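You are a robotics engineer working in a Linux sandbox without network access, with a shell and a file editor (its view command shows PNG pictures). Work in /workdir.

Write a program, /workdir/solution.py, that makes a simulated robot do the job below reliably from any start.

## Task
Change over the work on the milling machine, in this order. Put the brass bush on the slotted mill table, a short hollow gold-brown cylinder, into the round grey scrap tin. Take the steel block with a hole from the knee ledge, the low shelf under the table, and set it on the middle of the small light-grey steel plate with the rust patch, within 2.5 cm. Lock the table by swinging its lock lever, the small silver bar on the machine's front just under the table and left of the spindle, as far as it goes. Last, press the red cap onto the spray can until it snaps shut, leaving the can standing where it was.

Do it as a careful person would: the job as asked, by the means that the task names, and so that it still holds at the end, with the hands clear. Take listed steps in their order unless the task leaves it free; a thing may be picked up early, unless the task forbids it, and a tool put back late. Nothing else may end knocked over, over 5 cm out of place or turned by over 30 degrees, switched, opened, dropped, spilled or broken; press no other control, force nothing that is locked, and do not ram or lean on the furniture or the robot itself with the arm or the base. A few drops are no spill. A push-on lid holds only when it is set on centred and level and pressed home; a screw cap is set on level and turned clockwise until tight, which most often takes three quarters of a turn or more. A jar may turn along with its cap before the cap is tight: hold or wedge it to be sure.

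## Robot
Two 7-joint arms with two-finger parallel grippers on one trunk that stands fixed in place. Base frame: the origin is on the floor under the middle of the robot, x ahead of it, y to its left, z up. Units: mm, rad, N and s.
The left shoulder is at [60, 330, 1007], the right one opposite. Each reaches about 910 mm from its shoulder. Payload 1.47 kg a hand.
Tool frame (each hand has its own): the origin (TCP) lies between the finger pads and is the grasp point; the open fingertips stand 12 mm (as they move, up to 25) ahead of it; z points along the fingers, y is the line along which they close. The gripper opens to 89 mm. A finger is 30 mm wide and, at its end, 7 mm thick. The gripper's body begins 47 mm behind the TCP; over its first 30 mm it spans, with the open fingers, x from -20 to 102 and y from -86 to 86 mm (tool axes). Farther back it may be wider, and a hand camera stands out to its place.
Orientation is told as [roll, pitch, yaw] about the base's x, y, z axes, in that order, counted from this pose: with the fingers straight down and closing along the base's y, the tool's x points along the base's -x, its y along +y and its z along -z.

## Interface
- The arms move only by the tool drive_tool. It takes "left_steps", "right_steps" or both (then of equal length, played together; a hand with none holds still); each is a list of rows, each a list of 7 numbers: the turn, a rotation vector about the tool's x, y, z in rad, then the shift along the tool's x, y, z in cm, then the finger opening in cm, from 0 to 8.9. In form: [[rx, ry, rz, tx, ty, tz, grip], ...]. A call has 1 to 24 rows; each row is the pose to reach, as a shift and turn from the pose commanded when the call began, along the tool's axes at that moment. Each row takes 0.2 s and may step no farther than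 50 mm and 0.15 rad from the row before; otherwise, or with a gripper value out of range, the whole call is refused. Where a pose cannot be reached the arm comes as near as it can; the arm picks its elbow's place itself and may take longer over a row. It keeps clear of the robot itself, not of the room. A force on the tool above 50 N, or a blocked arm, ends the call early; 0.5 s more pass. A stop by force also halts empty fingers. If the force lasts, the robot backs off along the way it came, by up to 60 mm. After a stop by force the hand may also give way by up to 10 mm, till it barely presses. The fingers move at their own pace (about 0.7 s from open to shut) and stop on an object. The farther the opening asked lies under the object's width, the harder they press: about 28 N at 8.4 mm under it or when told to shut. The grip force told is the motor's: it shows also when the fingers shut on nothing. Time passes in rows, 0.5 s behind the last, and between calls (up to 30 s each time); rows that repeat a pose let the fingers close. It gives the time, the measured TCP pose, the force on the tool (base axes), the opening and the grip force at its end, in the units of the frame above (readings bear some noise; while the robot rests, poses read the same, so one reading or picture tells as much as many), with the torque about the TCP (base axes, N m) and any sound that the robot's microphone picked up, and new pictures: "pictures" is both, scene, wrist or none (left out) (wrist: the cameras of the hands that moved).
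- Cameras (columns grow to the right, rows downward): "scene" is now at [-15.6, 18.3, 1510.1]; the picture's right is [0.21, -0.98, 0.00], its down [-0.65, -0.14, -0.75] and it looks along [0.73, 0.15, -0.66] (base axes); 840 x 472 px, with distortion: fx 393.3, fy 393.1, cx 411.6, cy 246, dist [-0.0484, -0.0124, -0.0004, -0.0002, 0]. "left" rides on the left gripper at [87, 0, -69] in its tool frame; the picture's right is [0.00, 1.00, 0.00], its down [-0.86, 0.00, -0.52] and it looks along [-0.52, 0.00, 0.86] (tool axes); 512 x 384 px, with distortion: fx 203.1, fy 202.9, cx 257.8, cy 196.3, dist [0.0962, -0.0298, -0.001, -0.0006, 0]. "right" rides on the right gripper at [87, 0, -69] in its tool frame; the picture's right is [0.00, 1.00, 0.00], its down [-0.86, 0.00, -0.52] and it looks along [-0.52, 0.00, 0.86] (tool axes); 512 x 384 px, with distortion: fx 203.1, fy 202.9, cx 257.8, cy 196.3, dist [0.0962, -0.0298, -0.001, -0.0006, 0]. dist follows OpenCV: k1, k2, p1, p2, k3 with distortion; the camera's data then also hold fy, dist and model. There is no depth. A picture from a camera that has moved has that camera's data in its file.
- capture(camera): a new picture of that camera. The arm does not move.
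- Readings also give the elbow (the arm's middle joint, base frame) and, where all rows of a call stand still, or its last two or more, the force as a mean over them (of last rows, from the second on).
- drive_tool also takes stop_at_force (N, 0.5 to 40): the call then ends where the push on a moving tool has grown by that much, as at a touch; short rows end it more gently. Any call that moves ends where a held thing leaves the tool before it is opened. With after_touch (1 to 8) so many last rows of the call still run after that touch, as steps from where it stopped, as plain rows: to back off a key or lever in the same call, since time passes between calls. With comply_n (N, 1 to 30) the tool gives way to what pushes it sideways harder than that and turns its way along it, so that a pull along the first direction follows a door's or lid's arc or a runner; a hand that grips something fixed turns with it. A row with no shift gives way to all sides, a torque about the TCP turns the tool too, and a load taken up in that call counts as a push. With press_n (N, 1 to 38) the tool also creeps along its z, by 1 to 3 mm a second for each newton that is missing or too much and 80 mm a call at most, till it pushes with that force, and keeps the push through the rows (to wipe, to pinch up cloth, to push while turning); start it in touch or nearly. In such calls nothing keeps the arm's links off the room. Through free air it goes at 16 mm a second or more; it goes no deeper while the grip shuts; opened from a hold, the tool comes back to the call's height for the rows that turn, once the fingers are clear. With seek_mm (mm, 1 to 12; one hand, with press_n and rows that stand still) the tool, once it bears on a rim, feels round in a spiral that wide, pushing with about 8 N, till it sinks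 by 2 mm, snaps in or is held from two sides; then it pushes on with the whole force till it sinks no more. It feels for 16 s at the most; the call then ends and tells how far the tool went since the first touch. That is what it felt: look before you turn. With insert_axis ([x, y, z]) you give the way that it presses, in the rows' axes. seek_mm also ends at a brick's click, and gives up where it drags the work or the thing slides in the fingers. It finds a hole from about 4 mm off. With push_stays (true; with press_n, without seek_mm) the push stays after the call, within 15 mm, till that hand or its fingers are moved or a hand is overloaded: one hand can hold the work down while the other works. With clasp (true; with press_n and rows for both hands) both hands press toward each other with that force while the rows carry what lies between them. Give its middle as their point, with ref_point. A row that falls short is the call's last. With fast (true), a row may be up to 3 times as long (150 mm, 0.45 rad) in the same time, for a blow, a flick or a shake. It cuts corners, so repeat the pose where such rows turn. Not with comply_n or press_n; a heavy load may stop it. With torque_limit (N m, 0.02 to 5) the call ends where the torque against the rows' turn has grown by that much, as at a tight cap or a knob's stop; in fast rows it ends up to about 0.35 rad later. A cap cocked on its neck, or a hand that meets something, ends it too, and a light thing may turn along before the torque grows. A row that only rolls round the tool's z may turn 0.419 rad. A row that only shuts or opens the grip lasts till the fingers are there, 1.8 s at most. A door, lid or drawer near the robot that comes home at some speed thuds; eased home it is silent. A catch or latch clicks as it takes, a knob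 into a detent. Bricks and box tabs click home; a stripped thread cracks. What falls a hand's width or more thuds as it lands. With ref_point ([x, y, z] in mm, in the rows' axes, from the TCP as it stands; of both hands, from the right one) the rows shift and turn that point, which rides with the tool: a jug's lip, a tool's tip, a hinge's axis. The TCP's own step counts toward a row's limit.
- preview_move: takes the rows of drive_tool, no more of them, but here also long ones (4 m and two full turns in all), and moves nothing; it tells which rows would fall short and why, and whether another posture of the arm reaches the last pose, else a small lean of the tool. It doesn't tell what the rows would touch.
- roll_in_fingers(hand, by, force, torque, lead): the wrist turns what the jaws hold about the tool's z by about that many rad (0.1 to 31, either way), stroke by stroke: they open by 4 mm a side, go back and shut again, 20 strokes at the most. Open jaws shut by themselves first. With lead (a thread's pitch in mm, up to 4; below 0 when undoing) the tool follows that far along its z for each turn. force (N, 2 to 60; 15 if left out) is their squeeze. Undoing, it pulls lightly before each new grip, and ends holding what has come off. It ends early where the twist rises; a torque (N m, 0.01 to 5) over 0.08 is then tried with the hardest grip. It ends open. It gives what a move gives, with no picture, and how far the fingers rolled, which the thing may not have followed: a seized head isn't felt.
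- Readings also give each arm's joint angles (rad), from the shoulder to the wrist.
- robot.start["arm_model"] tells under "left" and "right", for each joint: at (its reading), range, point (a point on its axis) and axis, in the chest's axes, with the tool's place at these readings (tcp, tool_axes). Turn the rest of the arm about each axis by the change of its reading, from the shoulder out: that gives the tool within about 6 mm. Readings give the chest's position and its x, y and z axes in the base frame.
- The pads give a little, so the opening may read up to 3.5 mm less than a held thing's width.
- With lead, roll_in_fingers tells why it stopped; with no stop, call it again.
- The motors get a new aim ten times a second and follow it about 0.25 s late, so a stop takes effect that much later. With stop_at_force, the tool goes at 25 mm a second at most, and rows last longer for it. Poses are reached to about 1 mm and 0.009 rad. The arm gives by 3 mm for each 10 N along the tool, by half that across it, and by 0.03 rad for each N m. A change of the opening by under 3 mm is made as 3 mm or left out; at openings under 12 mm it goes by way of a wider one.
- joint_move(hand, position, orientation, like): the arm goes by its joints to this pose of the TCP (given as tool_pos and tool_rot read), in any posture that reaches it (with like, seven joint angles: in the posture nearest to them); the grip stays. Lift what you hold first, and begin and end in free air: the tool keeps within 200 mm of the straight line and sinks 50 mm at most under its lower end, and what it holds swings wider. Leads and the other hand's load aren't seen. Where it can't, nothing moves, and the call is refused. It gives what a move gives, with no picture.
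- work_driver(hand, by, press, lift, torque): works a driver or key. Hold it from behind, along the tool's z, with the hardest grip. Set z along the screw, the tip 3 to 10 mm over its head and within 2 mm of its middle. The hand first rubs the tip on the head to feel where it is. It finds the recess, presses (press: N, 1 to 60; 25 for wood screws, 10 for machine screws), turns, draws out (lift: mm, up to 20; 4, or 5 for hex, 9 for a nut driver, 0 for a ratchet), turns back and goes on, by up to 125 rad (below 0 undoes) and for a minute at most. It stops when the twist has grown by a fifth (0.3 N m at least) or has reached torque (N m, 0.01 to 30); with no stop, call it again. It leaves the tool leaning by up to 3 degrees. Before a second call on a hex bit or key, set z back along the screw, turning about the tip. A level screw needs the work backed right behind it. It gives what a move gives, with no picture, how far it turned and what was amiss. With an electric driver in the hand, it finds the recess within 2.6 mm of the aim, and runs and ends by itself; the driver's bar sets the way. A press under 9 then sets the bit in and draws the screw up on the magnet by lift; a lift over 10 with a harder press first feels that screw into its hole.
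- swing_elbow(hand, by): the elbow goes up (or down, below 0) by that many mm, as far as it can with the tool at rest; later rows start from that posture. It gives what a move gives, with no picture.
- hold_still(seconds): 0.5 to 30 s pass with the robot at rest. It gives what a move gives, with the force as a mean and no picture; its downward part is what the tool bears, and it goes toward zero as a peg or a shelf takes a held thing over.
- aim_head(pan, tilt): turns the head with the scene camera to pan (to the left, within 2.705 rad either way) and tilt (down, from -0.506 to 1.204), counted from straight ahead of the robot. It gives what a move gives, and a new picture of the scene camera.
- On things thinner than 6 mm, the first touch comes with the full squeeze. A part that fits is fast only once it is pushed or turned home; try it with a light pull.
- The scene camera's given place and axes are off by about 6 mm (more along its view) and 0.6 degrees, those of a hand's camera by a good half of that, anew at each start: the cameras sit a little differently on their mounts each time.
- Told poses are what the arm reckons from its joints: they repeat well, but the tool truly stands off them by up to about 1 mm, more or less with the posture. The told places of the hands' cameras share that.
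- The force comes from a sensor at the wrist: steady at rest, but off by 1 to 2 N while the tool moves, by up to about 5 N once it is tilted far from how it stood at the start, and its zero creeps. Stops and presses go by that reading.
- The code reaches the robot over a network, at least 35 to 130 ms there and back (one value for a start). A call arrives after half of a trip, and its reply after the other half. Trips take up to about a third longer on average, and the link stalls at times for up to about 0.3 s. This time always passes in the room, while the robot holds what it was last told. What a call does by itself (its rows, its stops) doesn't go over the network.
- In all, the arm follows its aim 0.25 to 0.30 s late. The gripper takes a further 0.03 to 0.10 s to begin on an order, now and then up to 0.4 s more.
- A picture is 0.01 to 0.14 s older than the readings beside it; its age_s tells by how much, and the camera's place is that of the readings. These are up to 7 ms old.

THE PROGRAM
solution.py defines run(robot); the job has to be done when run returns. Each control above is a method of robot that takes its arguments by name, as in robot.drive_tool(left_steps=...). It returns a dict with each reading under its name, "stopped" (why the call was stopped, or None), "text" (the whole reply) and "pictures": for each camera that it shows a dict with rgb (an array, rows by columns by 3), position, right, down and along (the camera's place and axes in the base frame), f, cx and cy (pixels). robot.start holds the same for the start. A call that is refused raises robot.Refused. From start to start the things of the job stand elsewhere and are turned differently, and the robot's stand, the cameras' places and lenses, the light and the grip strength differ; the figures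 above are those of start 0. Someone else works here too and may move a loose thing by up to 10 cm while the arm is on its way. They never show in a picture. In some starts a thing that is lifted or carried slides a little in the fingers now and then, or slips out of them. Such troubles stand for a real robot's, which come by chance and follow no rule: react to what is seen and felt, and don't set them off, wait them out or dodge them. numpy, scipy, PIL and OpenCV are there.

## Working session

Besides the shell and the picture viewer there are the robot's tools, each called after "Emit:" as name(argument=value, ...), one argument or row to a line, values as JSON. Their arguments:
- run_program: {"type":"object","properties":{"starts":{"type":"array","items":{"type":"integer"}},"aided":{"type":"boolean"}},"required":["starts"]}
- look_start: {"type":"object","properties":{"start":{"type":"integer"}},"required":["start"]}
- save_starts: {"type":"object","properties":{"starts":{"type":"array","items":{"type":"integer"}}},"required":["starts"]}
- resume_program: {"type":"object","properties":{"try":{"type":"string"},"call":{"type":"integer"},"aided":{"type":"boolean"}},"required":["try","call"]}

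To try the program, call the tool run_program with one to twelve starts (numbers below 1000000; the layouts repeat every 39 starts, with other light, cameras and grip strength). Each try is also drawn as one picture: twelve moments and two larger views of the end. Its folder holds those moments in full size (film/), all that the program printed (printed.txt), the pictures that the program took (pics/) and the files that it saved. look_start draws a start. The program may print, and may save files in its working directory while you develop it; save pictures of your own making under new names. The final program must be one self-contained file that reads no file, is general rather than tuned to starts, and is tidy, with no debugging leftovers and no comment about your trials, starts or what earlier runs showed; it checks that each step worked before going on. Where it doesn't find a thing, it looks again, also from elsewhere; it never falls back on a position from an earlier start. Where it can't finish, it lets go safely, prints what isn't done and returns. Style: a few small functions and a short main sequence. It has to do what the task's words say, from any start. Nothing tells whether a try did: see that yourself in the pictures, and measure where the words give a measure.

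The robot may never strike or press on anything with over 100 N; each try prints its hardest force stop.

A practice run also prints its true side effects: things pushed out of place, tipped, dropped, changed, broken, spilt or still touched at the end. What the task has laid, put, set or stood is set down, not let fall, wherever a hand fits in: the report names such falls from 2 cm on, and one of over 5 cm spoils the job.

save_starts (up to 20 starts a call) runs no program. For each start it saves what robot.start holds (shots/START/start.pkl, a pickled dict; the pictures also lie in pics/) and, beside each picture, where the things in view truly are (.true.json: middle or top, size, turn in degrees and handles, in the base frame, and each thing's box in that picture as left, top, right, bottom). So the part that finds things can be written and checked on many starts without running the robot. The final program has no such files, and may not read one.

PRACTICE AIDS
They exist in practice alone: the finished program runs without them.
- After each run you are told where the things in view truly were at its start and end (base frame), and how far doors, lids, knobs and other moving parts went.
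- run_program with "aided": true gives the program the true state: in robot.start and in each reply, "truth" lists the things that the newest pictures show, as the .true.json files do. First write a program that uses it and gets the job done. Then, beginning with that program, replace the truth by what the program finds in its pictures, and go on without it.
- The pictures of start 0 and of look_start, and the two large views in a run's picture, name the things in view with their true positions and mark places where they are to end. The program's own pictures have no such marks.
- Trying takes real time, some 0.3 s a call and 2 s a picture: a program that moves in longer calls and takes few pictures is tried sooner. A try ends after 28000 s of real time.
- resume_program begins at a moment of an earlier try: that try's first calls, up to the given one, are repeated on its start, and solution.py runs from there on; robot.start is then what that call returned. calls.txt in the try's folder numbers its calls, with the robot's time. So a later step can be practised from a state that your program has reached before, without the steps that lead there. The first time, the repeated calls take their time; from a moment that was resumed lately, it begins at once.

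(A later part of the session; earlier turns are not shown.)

View /workdir/v/a.png

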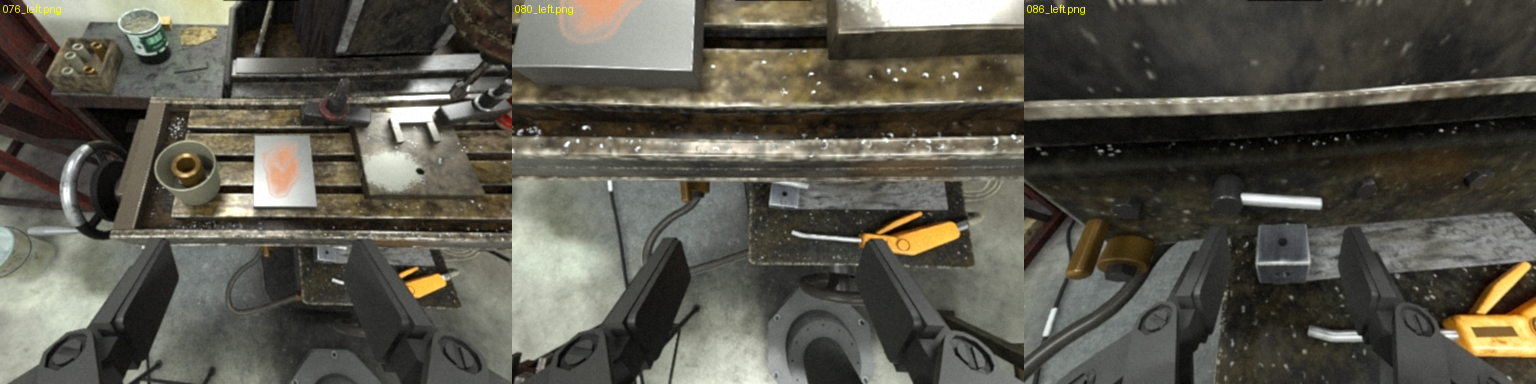

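```bash
cd /workdir && cmp solution.py final_v6.py && wc -l src/*.py && cat src/a_head.py src/b_geom.py src/c_hand.py
```

```text
   69 src/a_head.py
  150 src/b_geom.py
  146 src/c_hand.py
   51 src/d_job.py
  252 src/d_see.py
  379 src/e_steps.py
 1047 total
"""Change over the work on the milling machine: bush into the tin, block onto the plate, lock the table, cap the can.

Places are in the machine's frame, which is found in the first pictures: origin on the floor under the spindle,
x into the machine, y to its left, z up, in mm. A thing's place is (x, y, height of its top, turn).
"""
import contextlib
import itertools
import math
from dataclasses import dataclass, replace
from functools import cached_property

import cv2
import numpy as np
from scipy.spatial.transform import Rotation
from scipy.stats import gmean

UP = np.array([0.0, 0.0, 1.0])
TOOL_AT_ZERO = np.diag([-1.0, 1.0, -1.0])
OPEN = 89.0
ATTEMPTS = 5

# The machine's build.
TABLE_Z, LEDGE_Z = 940.0, 728.0
CLEAR_Z = 1070.0  # above the low things on the table
PORCH_X = -240.0  # free space in front of the table
SHAFT_Y = 124.0  # where the hand goes up and down there, so that what it lifts stays over a bare part of the ledge
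LEVER_PIVOT = np.array([-155.0, 145.0, 815.0])
LEVER_TRAVEL = math.radians(70)
LEVER_BOX = (-165, -152, 86, 148, 809, 825, 7)  # round the open lever

# Where a hand goes to look over the table and the ledge.
LEFT, MIDDLE, RIGHT = (PORCH_X, 260, 1150), (PORCH_X, 30, 1150), (PORCH_X, -220, 1200)
FAR_LEFT, FAR_RIGHT = (PORCH_X, 380, 1120), (PORCH_X, -320, 1230)
LEDGE, LEDGE_RIGHT = (PORCH_X, SHAFT_Y, 960), (PORCH_X - 30, 30, 900)

# What the arms keep clear of, as boxes with rounded corners: x from, to, y from, to, z from, to, radius.
MACHINE = [
    (-177, 120, -445, 490, 882, 940, 0),        # table
    (-130, 80, -530, -460, 770, 985, 0),        # handwheels
    (-130, 80, 505, 600, 770, 985, 0),
    (-140, 120, -275, 266, 740, 882, 0),        # saddle
    (-195, -140, -212, -192, 790, 845, 0),      # saddle lock lever
    (-277, 120, -168, 164, 0, 728, 0),          # knee
    (-390, -277, -90, 90, 0, 690, 0),           # its handwheel
    (-260, -195, -140, 0, 728, 762, 0),         # air gun
    (-110, 60, -72, 95, 940, 965, 0),           # fixture, its clamps and studs
    (-10, 45, -160, 165, 940, 995, 0),
    (15, 15, 124, 124, 940, 1045, 12),
    (15, 15, -112, -112, 940, 1045, 12),
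    (0, 0, 0, 0, 1025, 1090, 18),               # cutter and spindle
    (0, 0, 0, 0, 1085, 1400, 78),
    (-174, 400, -120, 100, 1380, 2100, 0),      # head
    (190, 500, -120, 120, 0, 2100, 0),          # column
    (-100, -15, -160, -70, 1310, 1400, 0),      # quill lock lever
    (25, 25, -240, -120, 1403, 1477, 37),       # feed lever
    (-70, 25, -340, -260, 1440, 1560, 10),
    (-290, -70, -510, -330, 1520, 1750, 10),
    (-105, -105, 175, 175, 1405, 1650, 80),     # lamp
    (-1600, -235, -1400, -520, 0, 1000, 0),     # bench and what stands on it
]
# The robot's own platform and mast, its shoulders, and its arms when they are parked, in the base frame.
TRUNK = [(-150, 175, -440, 440, 0, 745, 0), (-60, -60, 0, 0, 0, 1650, 50)]
SHOULDERS = [(60, 60, 330, 330, 0, 1085, 80), (60, 60, -330, -330, 0, 1085, 80)]
PARKED = {"left": [(20, 60, 240, 330, 1085, 1400, 70), (60, 220, 330, 720, 1120, 1400, 70)],
          "right": [(20, 60, -330, -240, 1085, 1400, 70), (60, 220, -720, -330, 1120, 1400, 70)]}


class Failed(Exception):
    """A step, or one attempt at it, did not work."""


# ---------------------------------------------------------------- geometry

def about_z(angle):
    return Rotation.from_rotvec(UP * angle).as_matrix()


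def wrap(angle, period):
    return (angle + period / 2) % period - period / 2


def aim(heading, tilt):
    """Tool axes with the fingers leaning forward by tilt along heading, and the camera on top."""
    return Rotation.from_euler("ZYZ", [heading, math.pi - tilt, math.pi]).as_matrix()


def tips_ahead(opening):
    """How far the fingertips, which swing on links, stand ahead of the TCP."""
    return math.sqrt(55 ** 2 - (opening / 2 - 9) ** 2) - 30


def hand_balls(opening):
    """Balls (x, y, z, radius) in the tool frame that cover the hand; the fingers count as thin."""
    half, tip = opening / 2, tips_ahead(opening)
    balls = [(92, 0, -78, 27), (60, 0, -105, 14), (0, 0, -140, 44), (0, 0, -190, 46), (0, 0, -245, 54)]
    for side in (1, -1):
        balls += [(x, side * (half + 4), tip - back, 0) for x in (-9, 9) for back in (6, 32)]
        balls += [(0, side * (half + 24), tip - 62, 18), (0, side * (half / 2 + 46), -65, 18),
                  (0, side * 22, -68, 22), (0, side * 14, -100, 36)]
    return np.array(balls, float)


def room_to(boxes, centres, radii):
    """The smallest gap between boxes and each set of balls."""
    boxes = np.array(boxes, float)
    at = centres[:, :, None, :]
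    out = np.maximum(np.maximum(boxes[:, 0:6:2] - at, at - boxes[:, 1:6:2]), 0)
    level = np.maximum(np.hypot(out[..., 0], out[..., 1]) - boxes[:, 6], 0)
    gap = np.hypot(level, out[..., 2])
    return (np.where(gap > 0, gap, -5).min(2) - radii).min(1)


class Arm:
    """Kinematics of one arm in the machine's frame, for many postures at once."""

    def __init__(self, start, name, frame):
        model, chest = start["arm_model"][name], np.array(start["chest position"])
        self.frame = frame
        self.rest = np.array(model["at"])
        self.points = frame.point(np.array(model["point"]) + chest)
        self.axes = np.array(model["axis"]) @ frame.axes
        self.tcp = frame.point(np.array(model["tcp"]) + chest)
        self.tool = frame.axes.T @ np.array(model["tool_axes"]).T
        self.low, self.high = np.array(model["range"]).T
        self.low[3] = 0.42  # the elbow is straight here
        self.shoulder = self.points[0]
        self.body = TRUNK + PARKED["right" if name == "left" else "left"]

    def forward(self, joints):
        turn, shift = np.tile(np.eye(3), (len(joints), 1, 1)), np.zeros((len(joints), 3))
        points, axes = [], []
        for point, axis, angle in zip(self.points, self.axes, (joints - self.rest).T):
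            points.append(turn @ point + shift)
            axes.append(turn @ axis)
            turn = turn @ Rotation.from_rotvec(np.outer(angle, axis)).as_matrix()
            shift = points[-1] - turn @ point
        return turn @ self.tcp + shift, turn @ self.tool, np.stack(points, 1), np.stack(axes, 1)

    def inverse(self, joints, places, turns, rounds):
        """Least-motion steps toward the poses, as the robot takes them; also the miss in mm."""
        for left in range(rounds, -1, -1):
            tcp, tool, points, axes = self.forward(joints)
            miss = np.hstack([(places - tcp) / 300, Rotation.from_matrix(turns @ tool.transpose(0, 2, 1)).as_rotvec()])
            if not left:
                return joints, 300 * np.linalg.norm(miss, axis=1)
            slope = np.concatenate([np.cross(axes, tcp[:, None] - points) / 300, axes], 2)
            pull = np.linalg.solve(slope.transpose(0, 2, 1) @ slope + 1e-3 * np.eye(6), miss[..., None])
            step = (slope @ pull)[..., 0]
            joints = np.clip(joints + step / np.maximum(1, abs(step).max(1, keepdims=True) / 0.3), self.low, self.high)

    def elbow_up(self, places, turns, lean):
        """Postures for the poses with the elbow up, leaning sideways by about lean."""
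        wrist = places - 247 * turns[:, :, 2] - self.shoulder
        joints = np.tile([0, -0.2, 0, 1.9, 0, 0.8, 0.0], (len(places), 1))
        joints[:, 0] = (np.arctan2(wrist[:, 1], wrist[:, 0]) + self.frame.yaw + lean) * self.axes[0, 2]
        joints[:, 2] = -lean * self.axes[0, 2]
        return self.inverse(joints, places, turns, 25)[0]

    def posture(self, heading, lean, elbow, wrist):
        return np.array([(heading + self.frame.yaw) * self.axes[0, 2], lean, 0, elbow, 0, wrist, 0])

    def way(self, start, goal, boxes, variant=0):
        """Postures from start to goal in short hops: direct if there is room, else with the hand drawn in."""
        hands = self.forward(np.array([start, goal]))[0] - self.shoulder
        first, last = (self.posture(math.atan2(y, x), -0.75, 2.15, 1.8) for x, y, _ in hands)
        plain = np.array([[start, one, two, goal] for one in (start, first, last) for two in (first, last, goal)])
        varied = np.tile(plain, (8, 1, 1))
        varied[:, 1:3] += np.random.default_rng(variant).normal(0, 0.2, (len(varied), 2, 7))
        ways = np.clip(varied if variant else np.vstack([plain, varied]), self.low, self.high)
        passed = np.linspace(ways[:, :-1], ways[:, 1:], 11, axis=2)[:, :, 1:]
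        rooms = self.room(passed.reshape(-1, 7), OPEN, boxes).reshape(len(ways), -1)
        lengths = np.linalg.norm(np.diff(ways, axis=1), axis=2)
        price = (np.repeat(lengths, 10, 1) * (1 + (np.maximum(55 - rooms, 0) / 15) ** 3)).sum(1)
        price[-len(varied):] *= 1.3
        if rooms[price.argmin()].min() < 3:
            return None
        hops = [np.linspace(a, b, 2 + int(abs(b - a)[:6].max()))[1:]
                for a, b in itertools.pairwise(ways[price.argmin()]) if abs(b - a).max() > 0.01]
        return np.vstack(hops or [goal])

    def room(self, joints, opening, boxes):
        """The smallest gap between each posture and the boxes or the rest of the robot."""
        tcp, tool, points, _ = self.forward(joints)
        balls = hand_balls(opening)
        hand = np.concatenate([tcp[:, None] + balls[:, :3] @ tool.transpose(0, 2, 1), points[:, 5:6]], 1)
        radii = np.append(balls[:, 3], 62)
        links = np.stack([points[:, 3] + share * (points[:, 5] - points[:, 3]) for share in (0, 0.3, 0.65)], 1)
        return np.min([room_to(boxes, hand, radii), room_to(boxes, links, 72),
                       room_to(self.body + SHOULDERS, self.frame.to_base(hand), radii),
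                       room_to(self.body, self.frame.to_base(links), 72)], 0)

    def trace(self, joints, routes, boxes):
        """Follow routes of (place, axes, opening); gives the least room (mm) and joint slack (rad) on each."""
        room, slack = np.full(len(joints), np.inf), np.full(len(joints), np.inf)
        for leg in zip(*routes):
            places, turns, openings = (np.array(part) for part in zip(*leg))
            tcp, tool, _, _ = self.forward(joints)
            swing = Rotation.from_matrix(turns @ tool.transpose(0, 2, 1)).as_rotvec()
            count = 1 + int(max(np.linalg.norm(places - tcp, axis=1).max() / 40, abs(swing).max() / 0.2))
            for share in np.arange(1, count + 1) / count:
                joints, miss = self.inverse(joints, tcp + share * (places - tcp),
                                            Rotation.from_rotvec(share * swing).as_matrix() @ tool, 3)
                room = np.minimum(room, self.room(joints, openings[0], boxes))
                free = np.minimum(joints - self.low, self.high - joints).min(1)
                slack = np.minimum(slack, np.where(miss < 2, free, -1))
        return room, slack


class Frame:
    """Where the machine stands in the base frame."""

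    def __init__(self, x=0.0, y=0.0, yaw=0.0):
        self.origin, self.yaw, self.axes = np.array([x, y, 0.0]), yaw, about_z(yaw)

    def point(self, in_base):
        return (in_base - self.origin) @ self.axes

    def to_base(self, point):
        return point @ self.axes.T + self.origin


# ---------------------------------------------------------------- moving

class Hand:
    """One arm with its gripper and camera, commanded in the machine's frame."""

    def __init__(self, job, name):
        self.job, self.robot, self.name = job, job.robot, name
        self.opening, self.parked, self.trail = OPEN, False, []
        self.eye_error, self.cast = calibrate(View(self.robot.start["pictures"][name], job.frame), self)

    @cached_property
    def arm(self):
        return Arm(self.robot.start, self.name, self.job.frame)

    def view(self):
        picture = self.robot.capture(camera=self.name)["pictures"][self.name]
        return View(picture, self.job.frame, self.axes @ self.eye_error, self.cast)

    def views(self):
        """A view from here, then others from farther back."""
        yield self.view()
        for _ in range(2):
            self.move(self.place - [35, 0, 0])
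            yield self.view()

    def read(self, what):
        return np.array(self.job.reply[f"{self.name}_{what}"])

    @property
    def place(self):
        return self.job.frame.point(self.read("tool_pos"))

    @property
    def axes(self):
        return self.job.frame.axes.T @ Rotation.from_euler("xyz", self.read("tool_rot")).as_matrix() @ TOOL_AT_ZERO

    @property
    def force(self):
        return self.read("ft_force") @ self.job.frame.axes

    @property
    def holding(self):
        return self.opening == 0 and self.read("gripper_width") > 20

    def bearing(self, place):
        return math.atan2(*(place[:2] - self.arm.shoulder[:2])[::-1])

    def drive(self, poses, **limits):
        """One call through the poses; gives why it stopped early, or None."""
        place, axes = self.place, self.axes
        rows = [[*Rotation.from_matrix(axes.T @ turn).as_rotvec().tolist(), *((to - place) @ axes / 10).tolist(),
                 self.opening / 10] for to, turn in poses]
        self.job.reply = self.robot.drive_tool(**{self.name + "_steps": rows}, **limits)
        self.job.heard += "".join(line for line in self.job.reply["text"].splitlines() if line.startswith("heard"))
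        return self.job.reply["stopped"]

    def line(self, place, axes=None, step=30.0, **limits):
        """Go straight, easing in and out; gives why it stopped early, or None."""
        start, turn = self.place, self.axes
        self.trail.append((start, turn))
        swing = Rotation.from_matrix(turn.T @ (turn if axes is None else axes)).as_rotvec()
        count = math.ceil(1.57 * max(np.linalg.norm(place - start) / step, np.linalg.norm(swing) / 0.13, 0.1))
        poses = [(start + share * (place - start), turn @ Rotation.from_rotvec(share * swing).as_matrix())
                 for share in (1 - np.cos(np.arange(1, count + 1) / count * math.pi)) / 2]
        for first in range(0, count, 24):
            stopped = self.drive(poses[first:first + 24], **limits)
            if stopped:
                return stopped
        return None

    def move(self, place, axes=None, **how):
        stopped = self.line(place, axes, **how)
        if stopped or np.linalg.norm(self.place - place) > 6:
            raise Failed(f"the {self.name} hand did not get through ({stopped or 'out of reach'})")

    def follow(self, route, **how):
        for place, axes, _ in route:
            self.move(place, axes, **how)

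    def hop(self, joints):
        frame, (place, axes, _, _) = self.job.frame, self.arm.forward(joints[None])
        angles = Rotation.from_matrix(frame.axes @ axes[0] @ TOOL_AT_ZERO).as_euler("xyz")
        self.job.reply = self.robot.joint_move(hand=self.name, position=frame.to_base(place[0]).tolist(),
                                               orientation=angles.tolist(), like=joints.tolist())
        if self.job.reply["stopped"]:
            raise Failed(f"the {self.name} arm was stopped ({self.job.reply['stopped']})")

    def swing(self, goal):
        """Go by the joints into a posture, by another way if the robot refuses one; tells whether there was a way."""
        for variant in range(4):
            way = self.arm.way(self.read("joint angles"), goal, self.job.boxes(), variant)
            if way is not None:
                with contextlib.suppress(self.robot.Refused):
                    for joints in way:
                        self.hop(joints)
                    return True
        return False

    def park(self):
        """Turn the arm out to its own side, clear of the work and of the other arm."""
        posture = self.arm.posture(1.25 if self.name == "left" else -1.25, -0.35, 1.9, 1.65)
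        self.parked = self.parked or self.swing(posture)
        if not self.parked:
            raise Failed(f"no free way to park the {self.name} arm")

    def grip(self, opening):
        self.opening = opening
        self.drive([(self.place, self.axes)] * 4)
        return float(self.read("gripper_width"))


def costs(hand, options, joints, boxes):
    """The price of each (preference, route): low with room to spare and slack in the joints, endless if blocked."""
    room, slack = hand.arm.trace(joints, [route for _, route in options], boxes)
    price = np.array([preference for preference, _ in options])
    price = price + 0.1 * np.maximum(20 - room, 0) ** 2 + 150 * np.maximum(0.45 - slack, 0) ** 2
    return np.where((room > 1) & (slack > 0.03), price, np.inf)


def best_from_here(hand, options, boxes):
    """The best of the routes for a hand that goes on from its present posture."""
    price = costs(hand, options, np.tile(hand.read("joint angles"), (len(options), 1)), boxes)
    if np.isinf(price.min()):
        raise Failed("no free way on from here")
    return options[price.argmin()][1]


def begin_best(hands, options_for, boxes):
    """Choose a hand, a posture and a route; park the other hand and bring this one to the route's start."""
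    choices = []
    for hand in hands:
        options, leans = zip(*itertools.product(options_for(hand), (-0.7, 0, 0.7)))
        places, turns, _ = (np.array(part) for part in zip(*[route[0] for _, route in options]))
        joints = hand.arm.elbow_up(places, turns, np.array(leans))
        price = costs(hand, options, joints, boxes) + 2 * np.abs(leans) + abs(joints[:, 4]) + 1.5 * hand.parked
        choices += [(price[i], hand, options[i][1], joints[i]) for i in np.argsort(price)[:3] if np.isfinite(price[i])]
    for _, hand, route, joints in sorted(choices, key=lambda choice: choice[0]):
        for other in hands:
            if other is not hand:
                other.park()
        hand.parked = False
        if hand.swing(joints):
            return hand, route
    raise Failed("neither hand has a free way there")
```

```bash
cd /workdir && cat src/d_job.py
```

```text
class Job:
    """The robot's last readings, the machine's frame, and where and which way up each thing was last seen."""

    def __init__(self, robot):
        self.robot, self.reply, self.frame = robot, robot.start, Frame()
        self.seen, self.kinds, self.touched, self.heard = {}, dict(KINDS), set(), ""
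        self.hands = [Hand(self, name) for name in ("left", "right")]

    def box(self, name, cut=0):
        x, y, top, _ = self.seen[name]
        return x, x, y, y, top - self.kinds[name].height, top - cut, self.kinds[name].width / 2

    def boxes(self, errand=None):
        """What is in the way; on an errand not its thing, nor the part of its target that the hand works at."""
        cuts = {errand.thing: math.inf, errand.target: errand.overlap} if errand else {}
        return MACHINE + [self.box(name, cuts.get(name, 0)) for name in self.seen
                          if cuts.get(name, 0) < KINDS[name].height]

    def spot(self, view, name):
        """Note where the view shows the thing, if it does; half the fit will do where it was last seen."""
        sightings, tumbled = [], TUMBLED.get(name, []) if name in self.touched else []
        for kind in [KINDS[name], *tumbled]:
            pose, fit = find(view, kind)
            stayed = name in self.seen and fit > 0 and np.linalg.norm((pose - self.seen[name])[:3]) < 12
            if fit > kind.least / (2 if stayed else 1):
                sightings.append((fit / kind.least, pose, kind))
        if sightings:
            _, self.seen[name], self.kinds[name] = max(sightings, key=lambda sighting: sighting[0])
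        return bool(sightings)

    def scan(self, hand, names):
        """Which of the things, and of the bulky ones not seen so far, the hand's camera shows."""
        view = hand.view()
        found = {name for name in names | {"tin", "plate", "can", "cap"} - set(self.seen) if self.spot(view, name)}
        if "cap" in found and self.seen["cap"][2] > TABLE_Z + KINDS["can"].height:
            self.seen["can"] = self.seen["cap"] - [0, 0, CAP.rest, 0]
            found.add("can")
        if "tin" in found and holds_brass(view, self.seen["tin"]):
            self.seen["bush"] = self.seen["tin"] + [0, 0, BUSH.rest, 0]
            found.add("bush")
        return found

    def look(self, hand, name):
        """See the thing afresh from close by; gives how far it is from where it was last seen."""
        before = self.seen[name]
        for view in hand.views():
            if self.spot(view, name):
                return np.linalg.norm((self.seen[name] - before)[:3])
        raise Failed(f"the {name} is not where it was")
```

```bash
cd /workdir && cat src/e_steps.py
```

```text
# ---------------------------------------------------------------- carrying

@dataclass
class Errand:
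    """How a thing is taken and set down on its target."""
    thing: str
    target: str
    grips: list         # tilt of the hand in degrees and depth under the thing's top, best first
    gape: float         # of the fingers on the way to it
    play: float         # by how much they open beyond its width to let go
    carry: float        # height of the thing's top on the way
    rest: float         # height of its top over the target's when it is down
    overlap: float      # how far the hand reaches down past the target's top
    within: float       # how near the target's middle it has to end
    stand_off: float    # from where the camera sees the target past the thing
    views: tuple        # from where to look for both


BUSH = Errand("bush", "tin", [(15, 20), (22, 19), (30, 14), (15, 10), (22, 10), (38, 8)], gape=70, play=5,
              carry=1062, rest=-3, overlap=60, within=28, stand_off=25, views=(LEFT, FAR_LEFT, MIDDLE, RIGHT))
BLOCK = Errand("block", "plate", [(tilt, 9) for tilt in (35, 45, 55, 63, 72)], gape=62, play=20, carry=1030,
               rest=36, overlap=0, within=17, stand_off=135, views=(LEFT, LEDGE, LEDGE_RIGHT, FAR_LEFT, MIDDLE))
TIPPED_BLOCK = replace(BLOCK, grips=[(tilt, 14) for tilt in (12, 18, 24, 30)])
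CAP = Errand("cap", "can", [(tilt, 14) for tilt in (42, 50, 34, 58)], gape=OPEN, play=23, carry=1162,
             rest=15, overlap=35, within=5, stand_off=95, views=(RIGHT, FAR_RIGHT, MIDDLE, LEFT))


def view_routes(place):
    best = 55 if place[2] > 1000 else 40
    for heading, tilt in itertools.product((0, -0.4, 0.4, -0.8, 0.8), (best, best - 10, best - 20, best + 10)):
        pose = np.array(place, float), aim(heading, math.radians(tilt)), OPEN
        yield 8 * abs(heading) + abs(best - tilt) / 4, [pose]


def scan_from(job, place, names):
    """Which of the things are seen from that place; none if no hand gets there."""
    with contextlib.suppress(Failed):
        hand, _ = begin_best(job.hands, lambda hand: view_routes(place), job.boxes())
        hand.grip(OPEN)
        return job.scan(hand, names)
    return set()


def is_home(job, errand):
    """Look from one place after another till the thing and its target are both seen; is it on the target's middle?"""
    missing = {errand.thing, errand.target}
    for place in errand.views:
        missing -= scan_from(job, place, missing)
        if not missing:
            x, y, z, _ = job.seen[errand.thing] - job.seen[errand.target]
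            return math.hypot(x, y) < errand.within and abs(z - errand.rest) < 20
    raise Failed("did not find the " + " and the ".join(sorted(missing)))


def way_in(place, height):
    """Corners of the way from the porch to a place: across the table, or down past its edge."""
    if place[2] > TABLE_Z:
        return [np.array([PORCH_X, place[1], height]), np.array([place[0], place[1], height]), place]
    return [np.array([PORCH_X, SHAFT_Y, height]), np.array([PORCH_X, SHAFT_Y, place[2]]), place]


def level(direction):
    return direction - UP * direction[2]


def put_routes(job, hand, errand, axes, hold):
    """Routes (look, above, down, clear) that keep the thing level; hold is its top's middle in the tool frame."""
    goal, width = job.seen[errand.target][:3] + UP * errand.rest, job.kinds[errand.thing].width
    for off in (0, -0.5, 0.5):
        turn = aim(hand.bearing(goal) + off, math.acos(-axes[2, 2]))
        down = goal - turn @ hold
        above = down + UP * (errand.carry - goal[2])
        look = above - errand.stand_off * about_z(hand.bearing(goal) + off)[:, 0]
        clear = down + UP * max(60, CLEAR_Z - down[2])
        yield 4 * abs(off), [(look, turn, width), (above, turn, width),
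                             (down, turn, width + errand.play), (clear, turn, width + errand.play)]


def grasp_headings(hand, spot, period):
    """(Price, heading) near the hand's bearing, square to a thing's sides or so nearly that it will follow."""
    bearing = hand.bearing(spot)
    if not period:
        return [(4 * abs(off), bearing + off) for off in np.arange(-5, 6) * 0.3]
    squares = wrap(spot[3] - bearing, math.pi / 2) + np.array([-1, 0, 1]) * math.pi / 2
    return [(4 * abs(off + skew) + 40 * abs(skew), bearing + off + skew)
            for off in squares for skew in (0, -0.2, 0.2) if abs(off + skew) < 1.7]


def room_for(box, place, axes, opening):
    """The gap between a box and the hand in a pose."""
    balls = hand_balls(opening)
    return room_to([box], place + balls[None, :, :3] @ axes.T, balls[:, 3])[0]


def hover_over(grasp, axes, opening):
    """From where the hand looks before it grasps; lower and farther back where the lever is in the way."""
    places = (grasp + up * UP - back * level(axes[:, 2]) for up, back in ((58, 35), (36, 60)))
    return max(places, key=lambda place: min(room_for(LEVER_BOX, place, axes, opening), 16))


def fetch_routes(job, hand, errand):
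    """Routes from the porch to the hover (third pose), the grasp, up to carrying height and on to the target."""
    spot, kind = job.seen[errand.thing], job.kinds[errand.thing]
    headings = grasp_headings(hand, spot, kind.period)
    if errand is TIPPED_BLOCK:  # along its bore, if that lies level
        headings = [(price, heading) for price, heading in headings if abs(wrap(heading - spot[3], kind.period)) < 0.3]
    for (rank, (tilt, depth)), (price, heading) in itertools.product(enumerate(errand.grips), headings):
        axes = aim(heading, math.radians(tilt))
        hold = depth * axes[2] + [0, 0, tips_ahead(kind.width) - 13]
        grasp = spot[:3] - axes @ hold
        height = grasp[2] + errand.carry - spot[2]
        route = [(place, axes, errand.gape)
                 for place in way_in(hover_over(grasp, axes, errand.gape), height + 25) + [grasp]]
        route += [(place, axes, kind.width) for place in way_in(grasp + 18 * UP, height)[::-1]]
        if spot[2] > TABLE_Z:
            route[-1] = route[-2]
        price += max(8 - room_for(job.box(errand.target), *route[3]), 0) ** 2
        price += 0.2 * max(12 - min(room_for(LEVER_BOX, *pose) for pose in route[2:5]), 0) ** 2
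        for extra, rest in put_routes(job, hand, errand, axes, hold):
            yield 1.5 * rank + price + extra, route + rest


def approach(job, errand):
    """Bring a hand just above the thing and look at it afresh from there; gives the hand and its route on."""
    hand, route = begin_best(job.hands, lambda hand: fetch_routes(job, hand, errand), job.boxes(errand))
    hand.grip(errand.gape)
    hand.follow(route[1:3])
    for _ in range(ATTEMPTS):
        moved = job.look(hand, errand.thing)
        route = best_from_here(hand, [(price, route[2:]) for price, route in fetch_routes(job, hand, errand)],
                               job.boxes(errand))
        hand.follow(route[:1])
        if moved < 12:
            break
    return hand, route


def take(job, hand, route, errand):
    """Grasp the thing and lift it."""
    job.touched.add(errand.thing)
    hand.follow(route[1:2], stop_at_force=8)
    width = hand.grip(0)
    if not 0.7 < width / job.kinds[errand.thing].width < 1.2:
        hand.grip(errand.gape)
        raise Failed(f"the fingers shut to {width:.0f} mm, not on the {errand.thing}")
    hand.trail = []
    hand.follow(route[2:5])


def hold_of(hand, errand):
    """Where the middle of the held thing's top is, in the tool frame."""
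    kind = hand.job.kinds[errand.thing]
    pose, fit = find_held(hand.view(), kind, hand)
    if not hand.holding or fit < kind.least / 2:
        raise Failed(f"the {errand.thing} is not in the fingers as it was taken")
    return (pose[:3] - hand.place) @ hand.axes


def lower(job, hand, errand):
    """Carry the held thing over its target, looking at both afresh, and lower it till it bears."""
    hold = hold_of(hand, errand)
    for _ in range(ATTEMPTS):
        route = best_from_here(hand, list(put_routes(job, hand, errand, hand.axes, hold)), job.boxes(errand))
        hand.follow(route[:1])
        if job.look(hand, errand.target) < 12:
            break
    axes, goal = route[0][1], job.seen[errand.target][:3] + UP * errand.rest
    down = goal - axes @ hold_of(hand, errand)
    hand.move(down + UP * (errand.carry - goal[2]), axes)
    touched = hand.line(down - 30 * UP, axes, step=5, stop_at_force=3)
    if not touched or not hand.holding or hand.place[2] > down[2] + 16:
        raise Failed(f"the {errand.thing} did not come to rest on the {errand.target}")


def withdraw(hand):
    """Rise above the things on the table; from under it, come out to the porch first."""
    place = hand.place
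    if place[2] < CLEAR_Z:
        corners = way_in(place, CLEAR_Z)
        for corner in corners[1:2] if place[2] > TABLE_Z else corners[1::-1]:
            hand.move(corner)


def recover(hand):
    """After a mishap: set what is still held back where it came from, and get clear."""
    if hand.holding and hand.trail:
        (place, axes), *back = hand.trail
        for pose in back[::-1]:
            hand.line(*pose)
        hand.line(place - 8 * UP, axes, step=5, stop_at_force=4)
    if hand.holding:
        hand.grip(min(hand.read("gripper_width") + 20, OPEN))
    if hand.place[2] < LEDGE_Z + 35:
        hand.line(hover_over(hand.place, hand.axes, hand.opening), stop_at_force=8)
    withdraw(hand)


def press_shut(job, hand):
    """Press the held cap down bit by bit till it is heard to snap; then ease off."""
    for _ in range(12):
        if "snap" in job.heard or hand.force[2] > 32 or hand.line(hand.place - 4 * UP, step=2):
            break
    if "snap" not in job.heard:
        raise Failed("the cap did not snap shut")
    hand.line(hand.place + UP * 0.7 * hand.force[2], step=4)


def bring(job, errand):
    """Take the thing to its target, leave it there, and see that it stays."""
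    hand, route = approach(job, errand)
    take(job, hand, route, errand)
    lower(job, hand, errand)
    if errand is CAP:
        press_shut(job, hand)
    hand.grip(min(job.kinds[errand.thing].width + errand.play, OPEN))
    hand.line(hand.place + 60 * UP, step=15)
    job.seen[errand.thing] = job.seen[errand.target] + [0, 0, errand.rest, 0]
    withdraw(hand)
    if not is_home(job, errand):
        raise Failed(f"the {errand.thing} is off the middle of the {errand.target}")


def tip_routes(job, hand, middle):
    """Routes (high, low, down) that stand the held block on an edge, leaning well toward the hand."""
    goal = job.seen["plate"][:3] + 26 * UP
    for off in (0, -0.3, 0.3):
        axes = aim(hand.bearing(goal) + off, math.radians(86))
        yield 4 * abs(off), [(goal - axes @ middle + height * UP, axes, BLOCK.gape) for height in (100, 20, 0)]


def tip_over(job, hand):
    """Let the held block settle on the plate with its next face up."""
    middle = hold_of(hand, BLOCK) - 20 * hand.axes[2]
    withdraw(hand)
    _, (high, low, down) = begin_best([hand], lambda hand: tip_routes(job, hand, middle), job.boxes(BLOCK))
    hand.follow([low], stop_at_force=8)
    if not hand.line(down[0] - 20 * UP, step=5, stop_at_force=3) or not hand.holding:
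        raise Failed("the block did not come to rest on the plate")
    hand.grip(BLOCK.gape)
    hand.follow([high])


def stand_up(job):
    """Tip the block over on the plate, in case it has tumbled, till its top is up and it is on the middle."""
    for _ in range(ATTEMPTS):
        hand, route = approach(job, TIPPED_BLOCK)
        upright = top_is_up(hand.view(), job.seen["block"])
        if upright:
            withdraw(hand)
        else:
            take(job, hand, route, TIPPED_BLOCK)
            tip_over(job, hand)
        if not is_home(job, BLOCK):
            bring(job, BLOCK)
        if upright:
            return
    raise Failed("the block does not stand upright")


# ---------------------------------------------------------------- the steps

def find_work(job):
    """Find the machine in the hands' pictures, from higher up if need be, and the tall things on its table."""
    for _ in range(ATTEMPTS):
        frame, fit = find_machine([hand.view() for hand in job.hands])
        if fit > 0.25:
            job.frame = frame
            return scan_from(job, RIGHT, set())
        for hand in job.hands:
            hand.line(hand.place + [-10, 0, 20])
    raise Failed("did not find the milling machine")


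def scrap_bush(job):
    if not is_home(job, BUSH):
        bring(job, BUSH)


def set_block(job):
    mishap = "block" in job.touched
    if not is_home(job, BLOCK):
        bring(job, BLOCK)
    if mishap:
        stand_up(job)


def cap_can(job):
    if not (is_home(job, CAP) and "snap" in job.heard):
        job.heard = ""
        bring(job, CAP)


def see_lever(hand):
    """The lever's pivot and angle."""
    for view in hand.views():
        pose, fit = find_lever(view)
        if fit > 0.55:
            return pose[:3], pose[3]
    raise Failed("did not find the lever")


def lever_strokes(pivot, axes):
    """TCP places for two strokes of the shut fingers: down on the bar while it goes lightly, then,
    for leverage where it gets stiff, with their side against its very end."""
    def stroke(angles, reach, finger):
        return [pivot + Rotation.from_rotvec([angle, 0, 0]).apply([-14, -reach, 4.5]) - axes @ finger
                for angle in angles]
    return stroke(np.linspace(-0.2, 0.88, 7), 50, [-15, -7, 13]), stroke((0.8, LEVER_TRAVEL), 61, [-1, -9, 13])


def lever_routes(pivot):
    for heading, tilt in itertools.product((0, -0.3, 0.3), (74, 66)):
        axes = aim(heading, math.radians(tilt))
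        light, stiff = lever_strokes(pivot, axes)
        places = way_in(light[0] - [75, 0, 0], 1060) + light[::3] + stiff
        yield 10 * abs(heading) + (74 - tilt) / 4, [(place, axes, 0) for place in places]


def push_home(hand, way, firm, most):
    """Push harder bit by bit, straight along way, till a firm push gains no more ground; then ease off."""
    free = hand.force
    for _ in range(45):
        before, push = hand.place, free - hand.force
        stopped = hand.line(before + 3.3 * way - 0.3 * (push - (push @ way) * way))
        push = free - hand.force
        if stopped or push @ way > most or (push @ way > firm and (hand.place - before) @ way < 0.2):
            break
    hand.line(hand.place - 0.6 * push)


def lock_table(job):
    """Swing the lever round till it gives no more, and see that it stands at its stop."""
    hand, route = begin_best(job.hands, lambda hand: lever_routes(LEVER_PIVOT), job.boxes())
    hand.grip(0)
    hand.follow(route[1:3])
    axes = route[0][1]
    light, stiff = lever_strokes(see_lever(hand)[0], axes)
    hand.move(light[0], axes, stop_at_force=8)
    beside = stiff[0] - [0, 12, 0]
    for place in [*light[1:], beside + 14 * UP, beside]:
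        hand.line(place, axes)
    push_home(hand, np.array([0, 0.92, -0.39]), firm=33, most=43)
    hand.line(hand.place - [30, 0, 0], axes, step=10)  # out along its axle, so as not to drag it back
    hand.move(route[2][0] - 20 * UP, axes)
    if see_lever(hand)[1] < LEVER_TRAVEL - 0.07:
        raise Failed("the lever is short of its stop")
    withdraw(hand)


def attempt(job, step):
    """Try a step a few times, starting from a fresh look each time; tells whether it worked."""
    for _ in range(ATTEMPTS):
        try:
            step(job)
            return True
        except (Failed, job.robot.Refused) as trouble:
            print(f"{step.__name__}: {trouble}")
        for hand in job.hands:
            with contextlib.suppress(Failed, job.robot.Refused):
                recover(hand)
    return False


def park(job):
    for hand in job.hands:
        hand.park()


def run(robot):
    steps = [(scrap_bush, "bush into the tin"), (set_block, "block onto the plate"),
             (lock_table, "lock the table"), (cap_can, "cap onto the can")]
    job = Job(robot)
    if attempt(job, find_work):
        while steps and attempt(job, steps[0][0]):
            steps.pop(0)
        attempt(job, park)
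    print("Not done: " + "; ".join(words for _, words in steps) if steps else "All done.")
```

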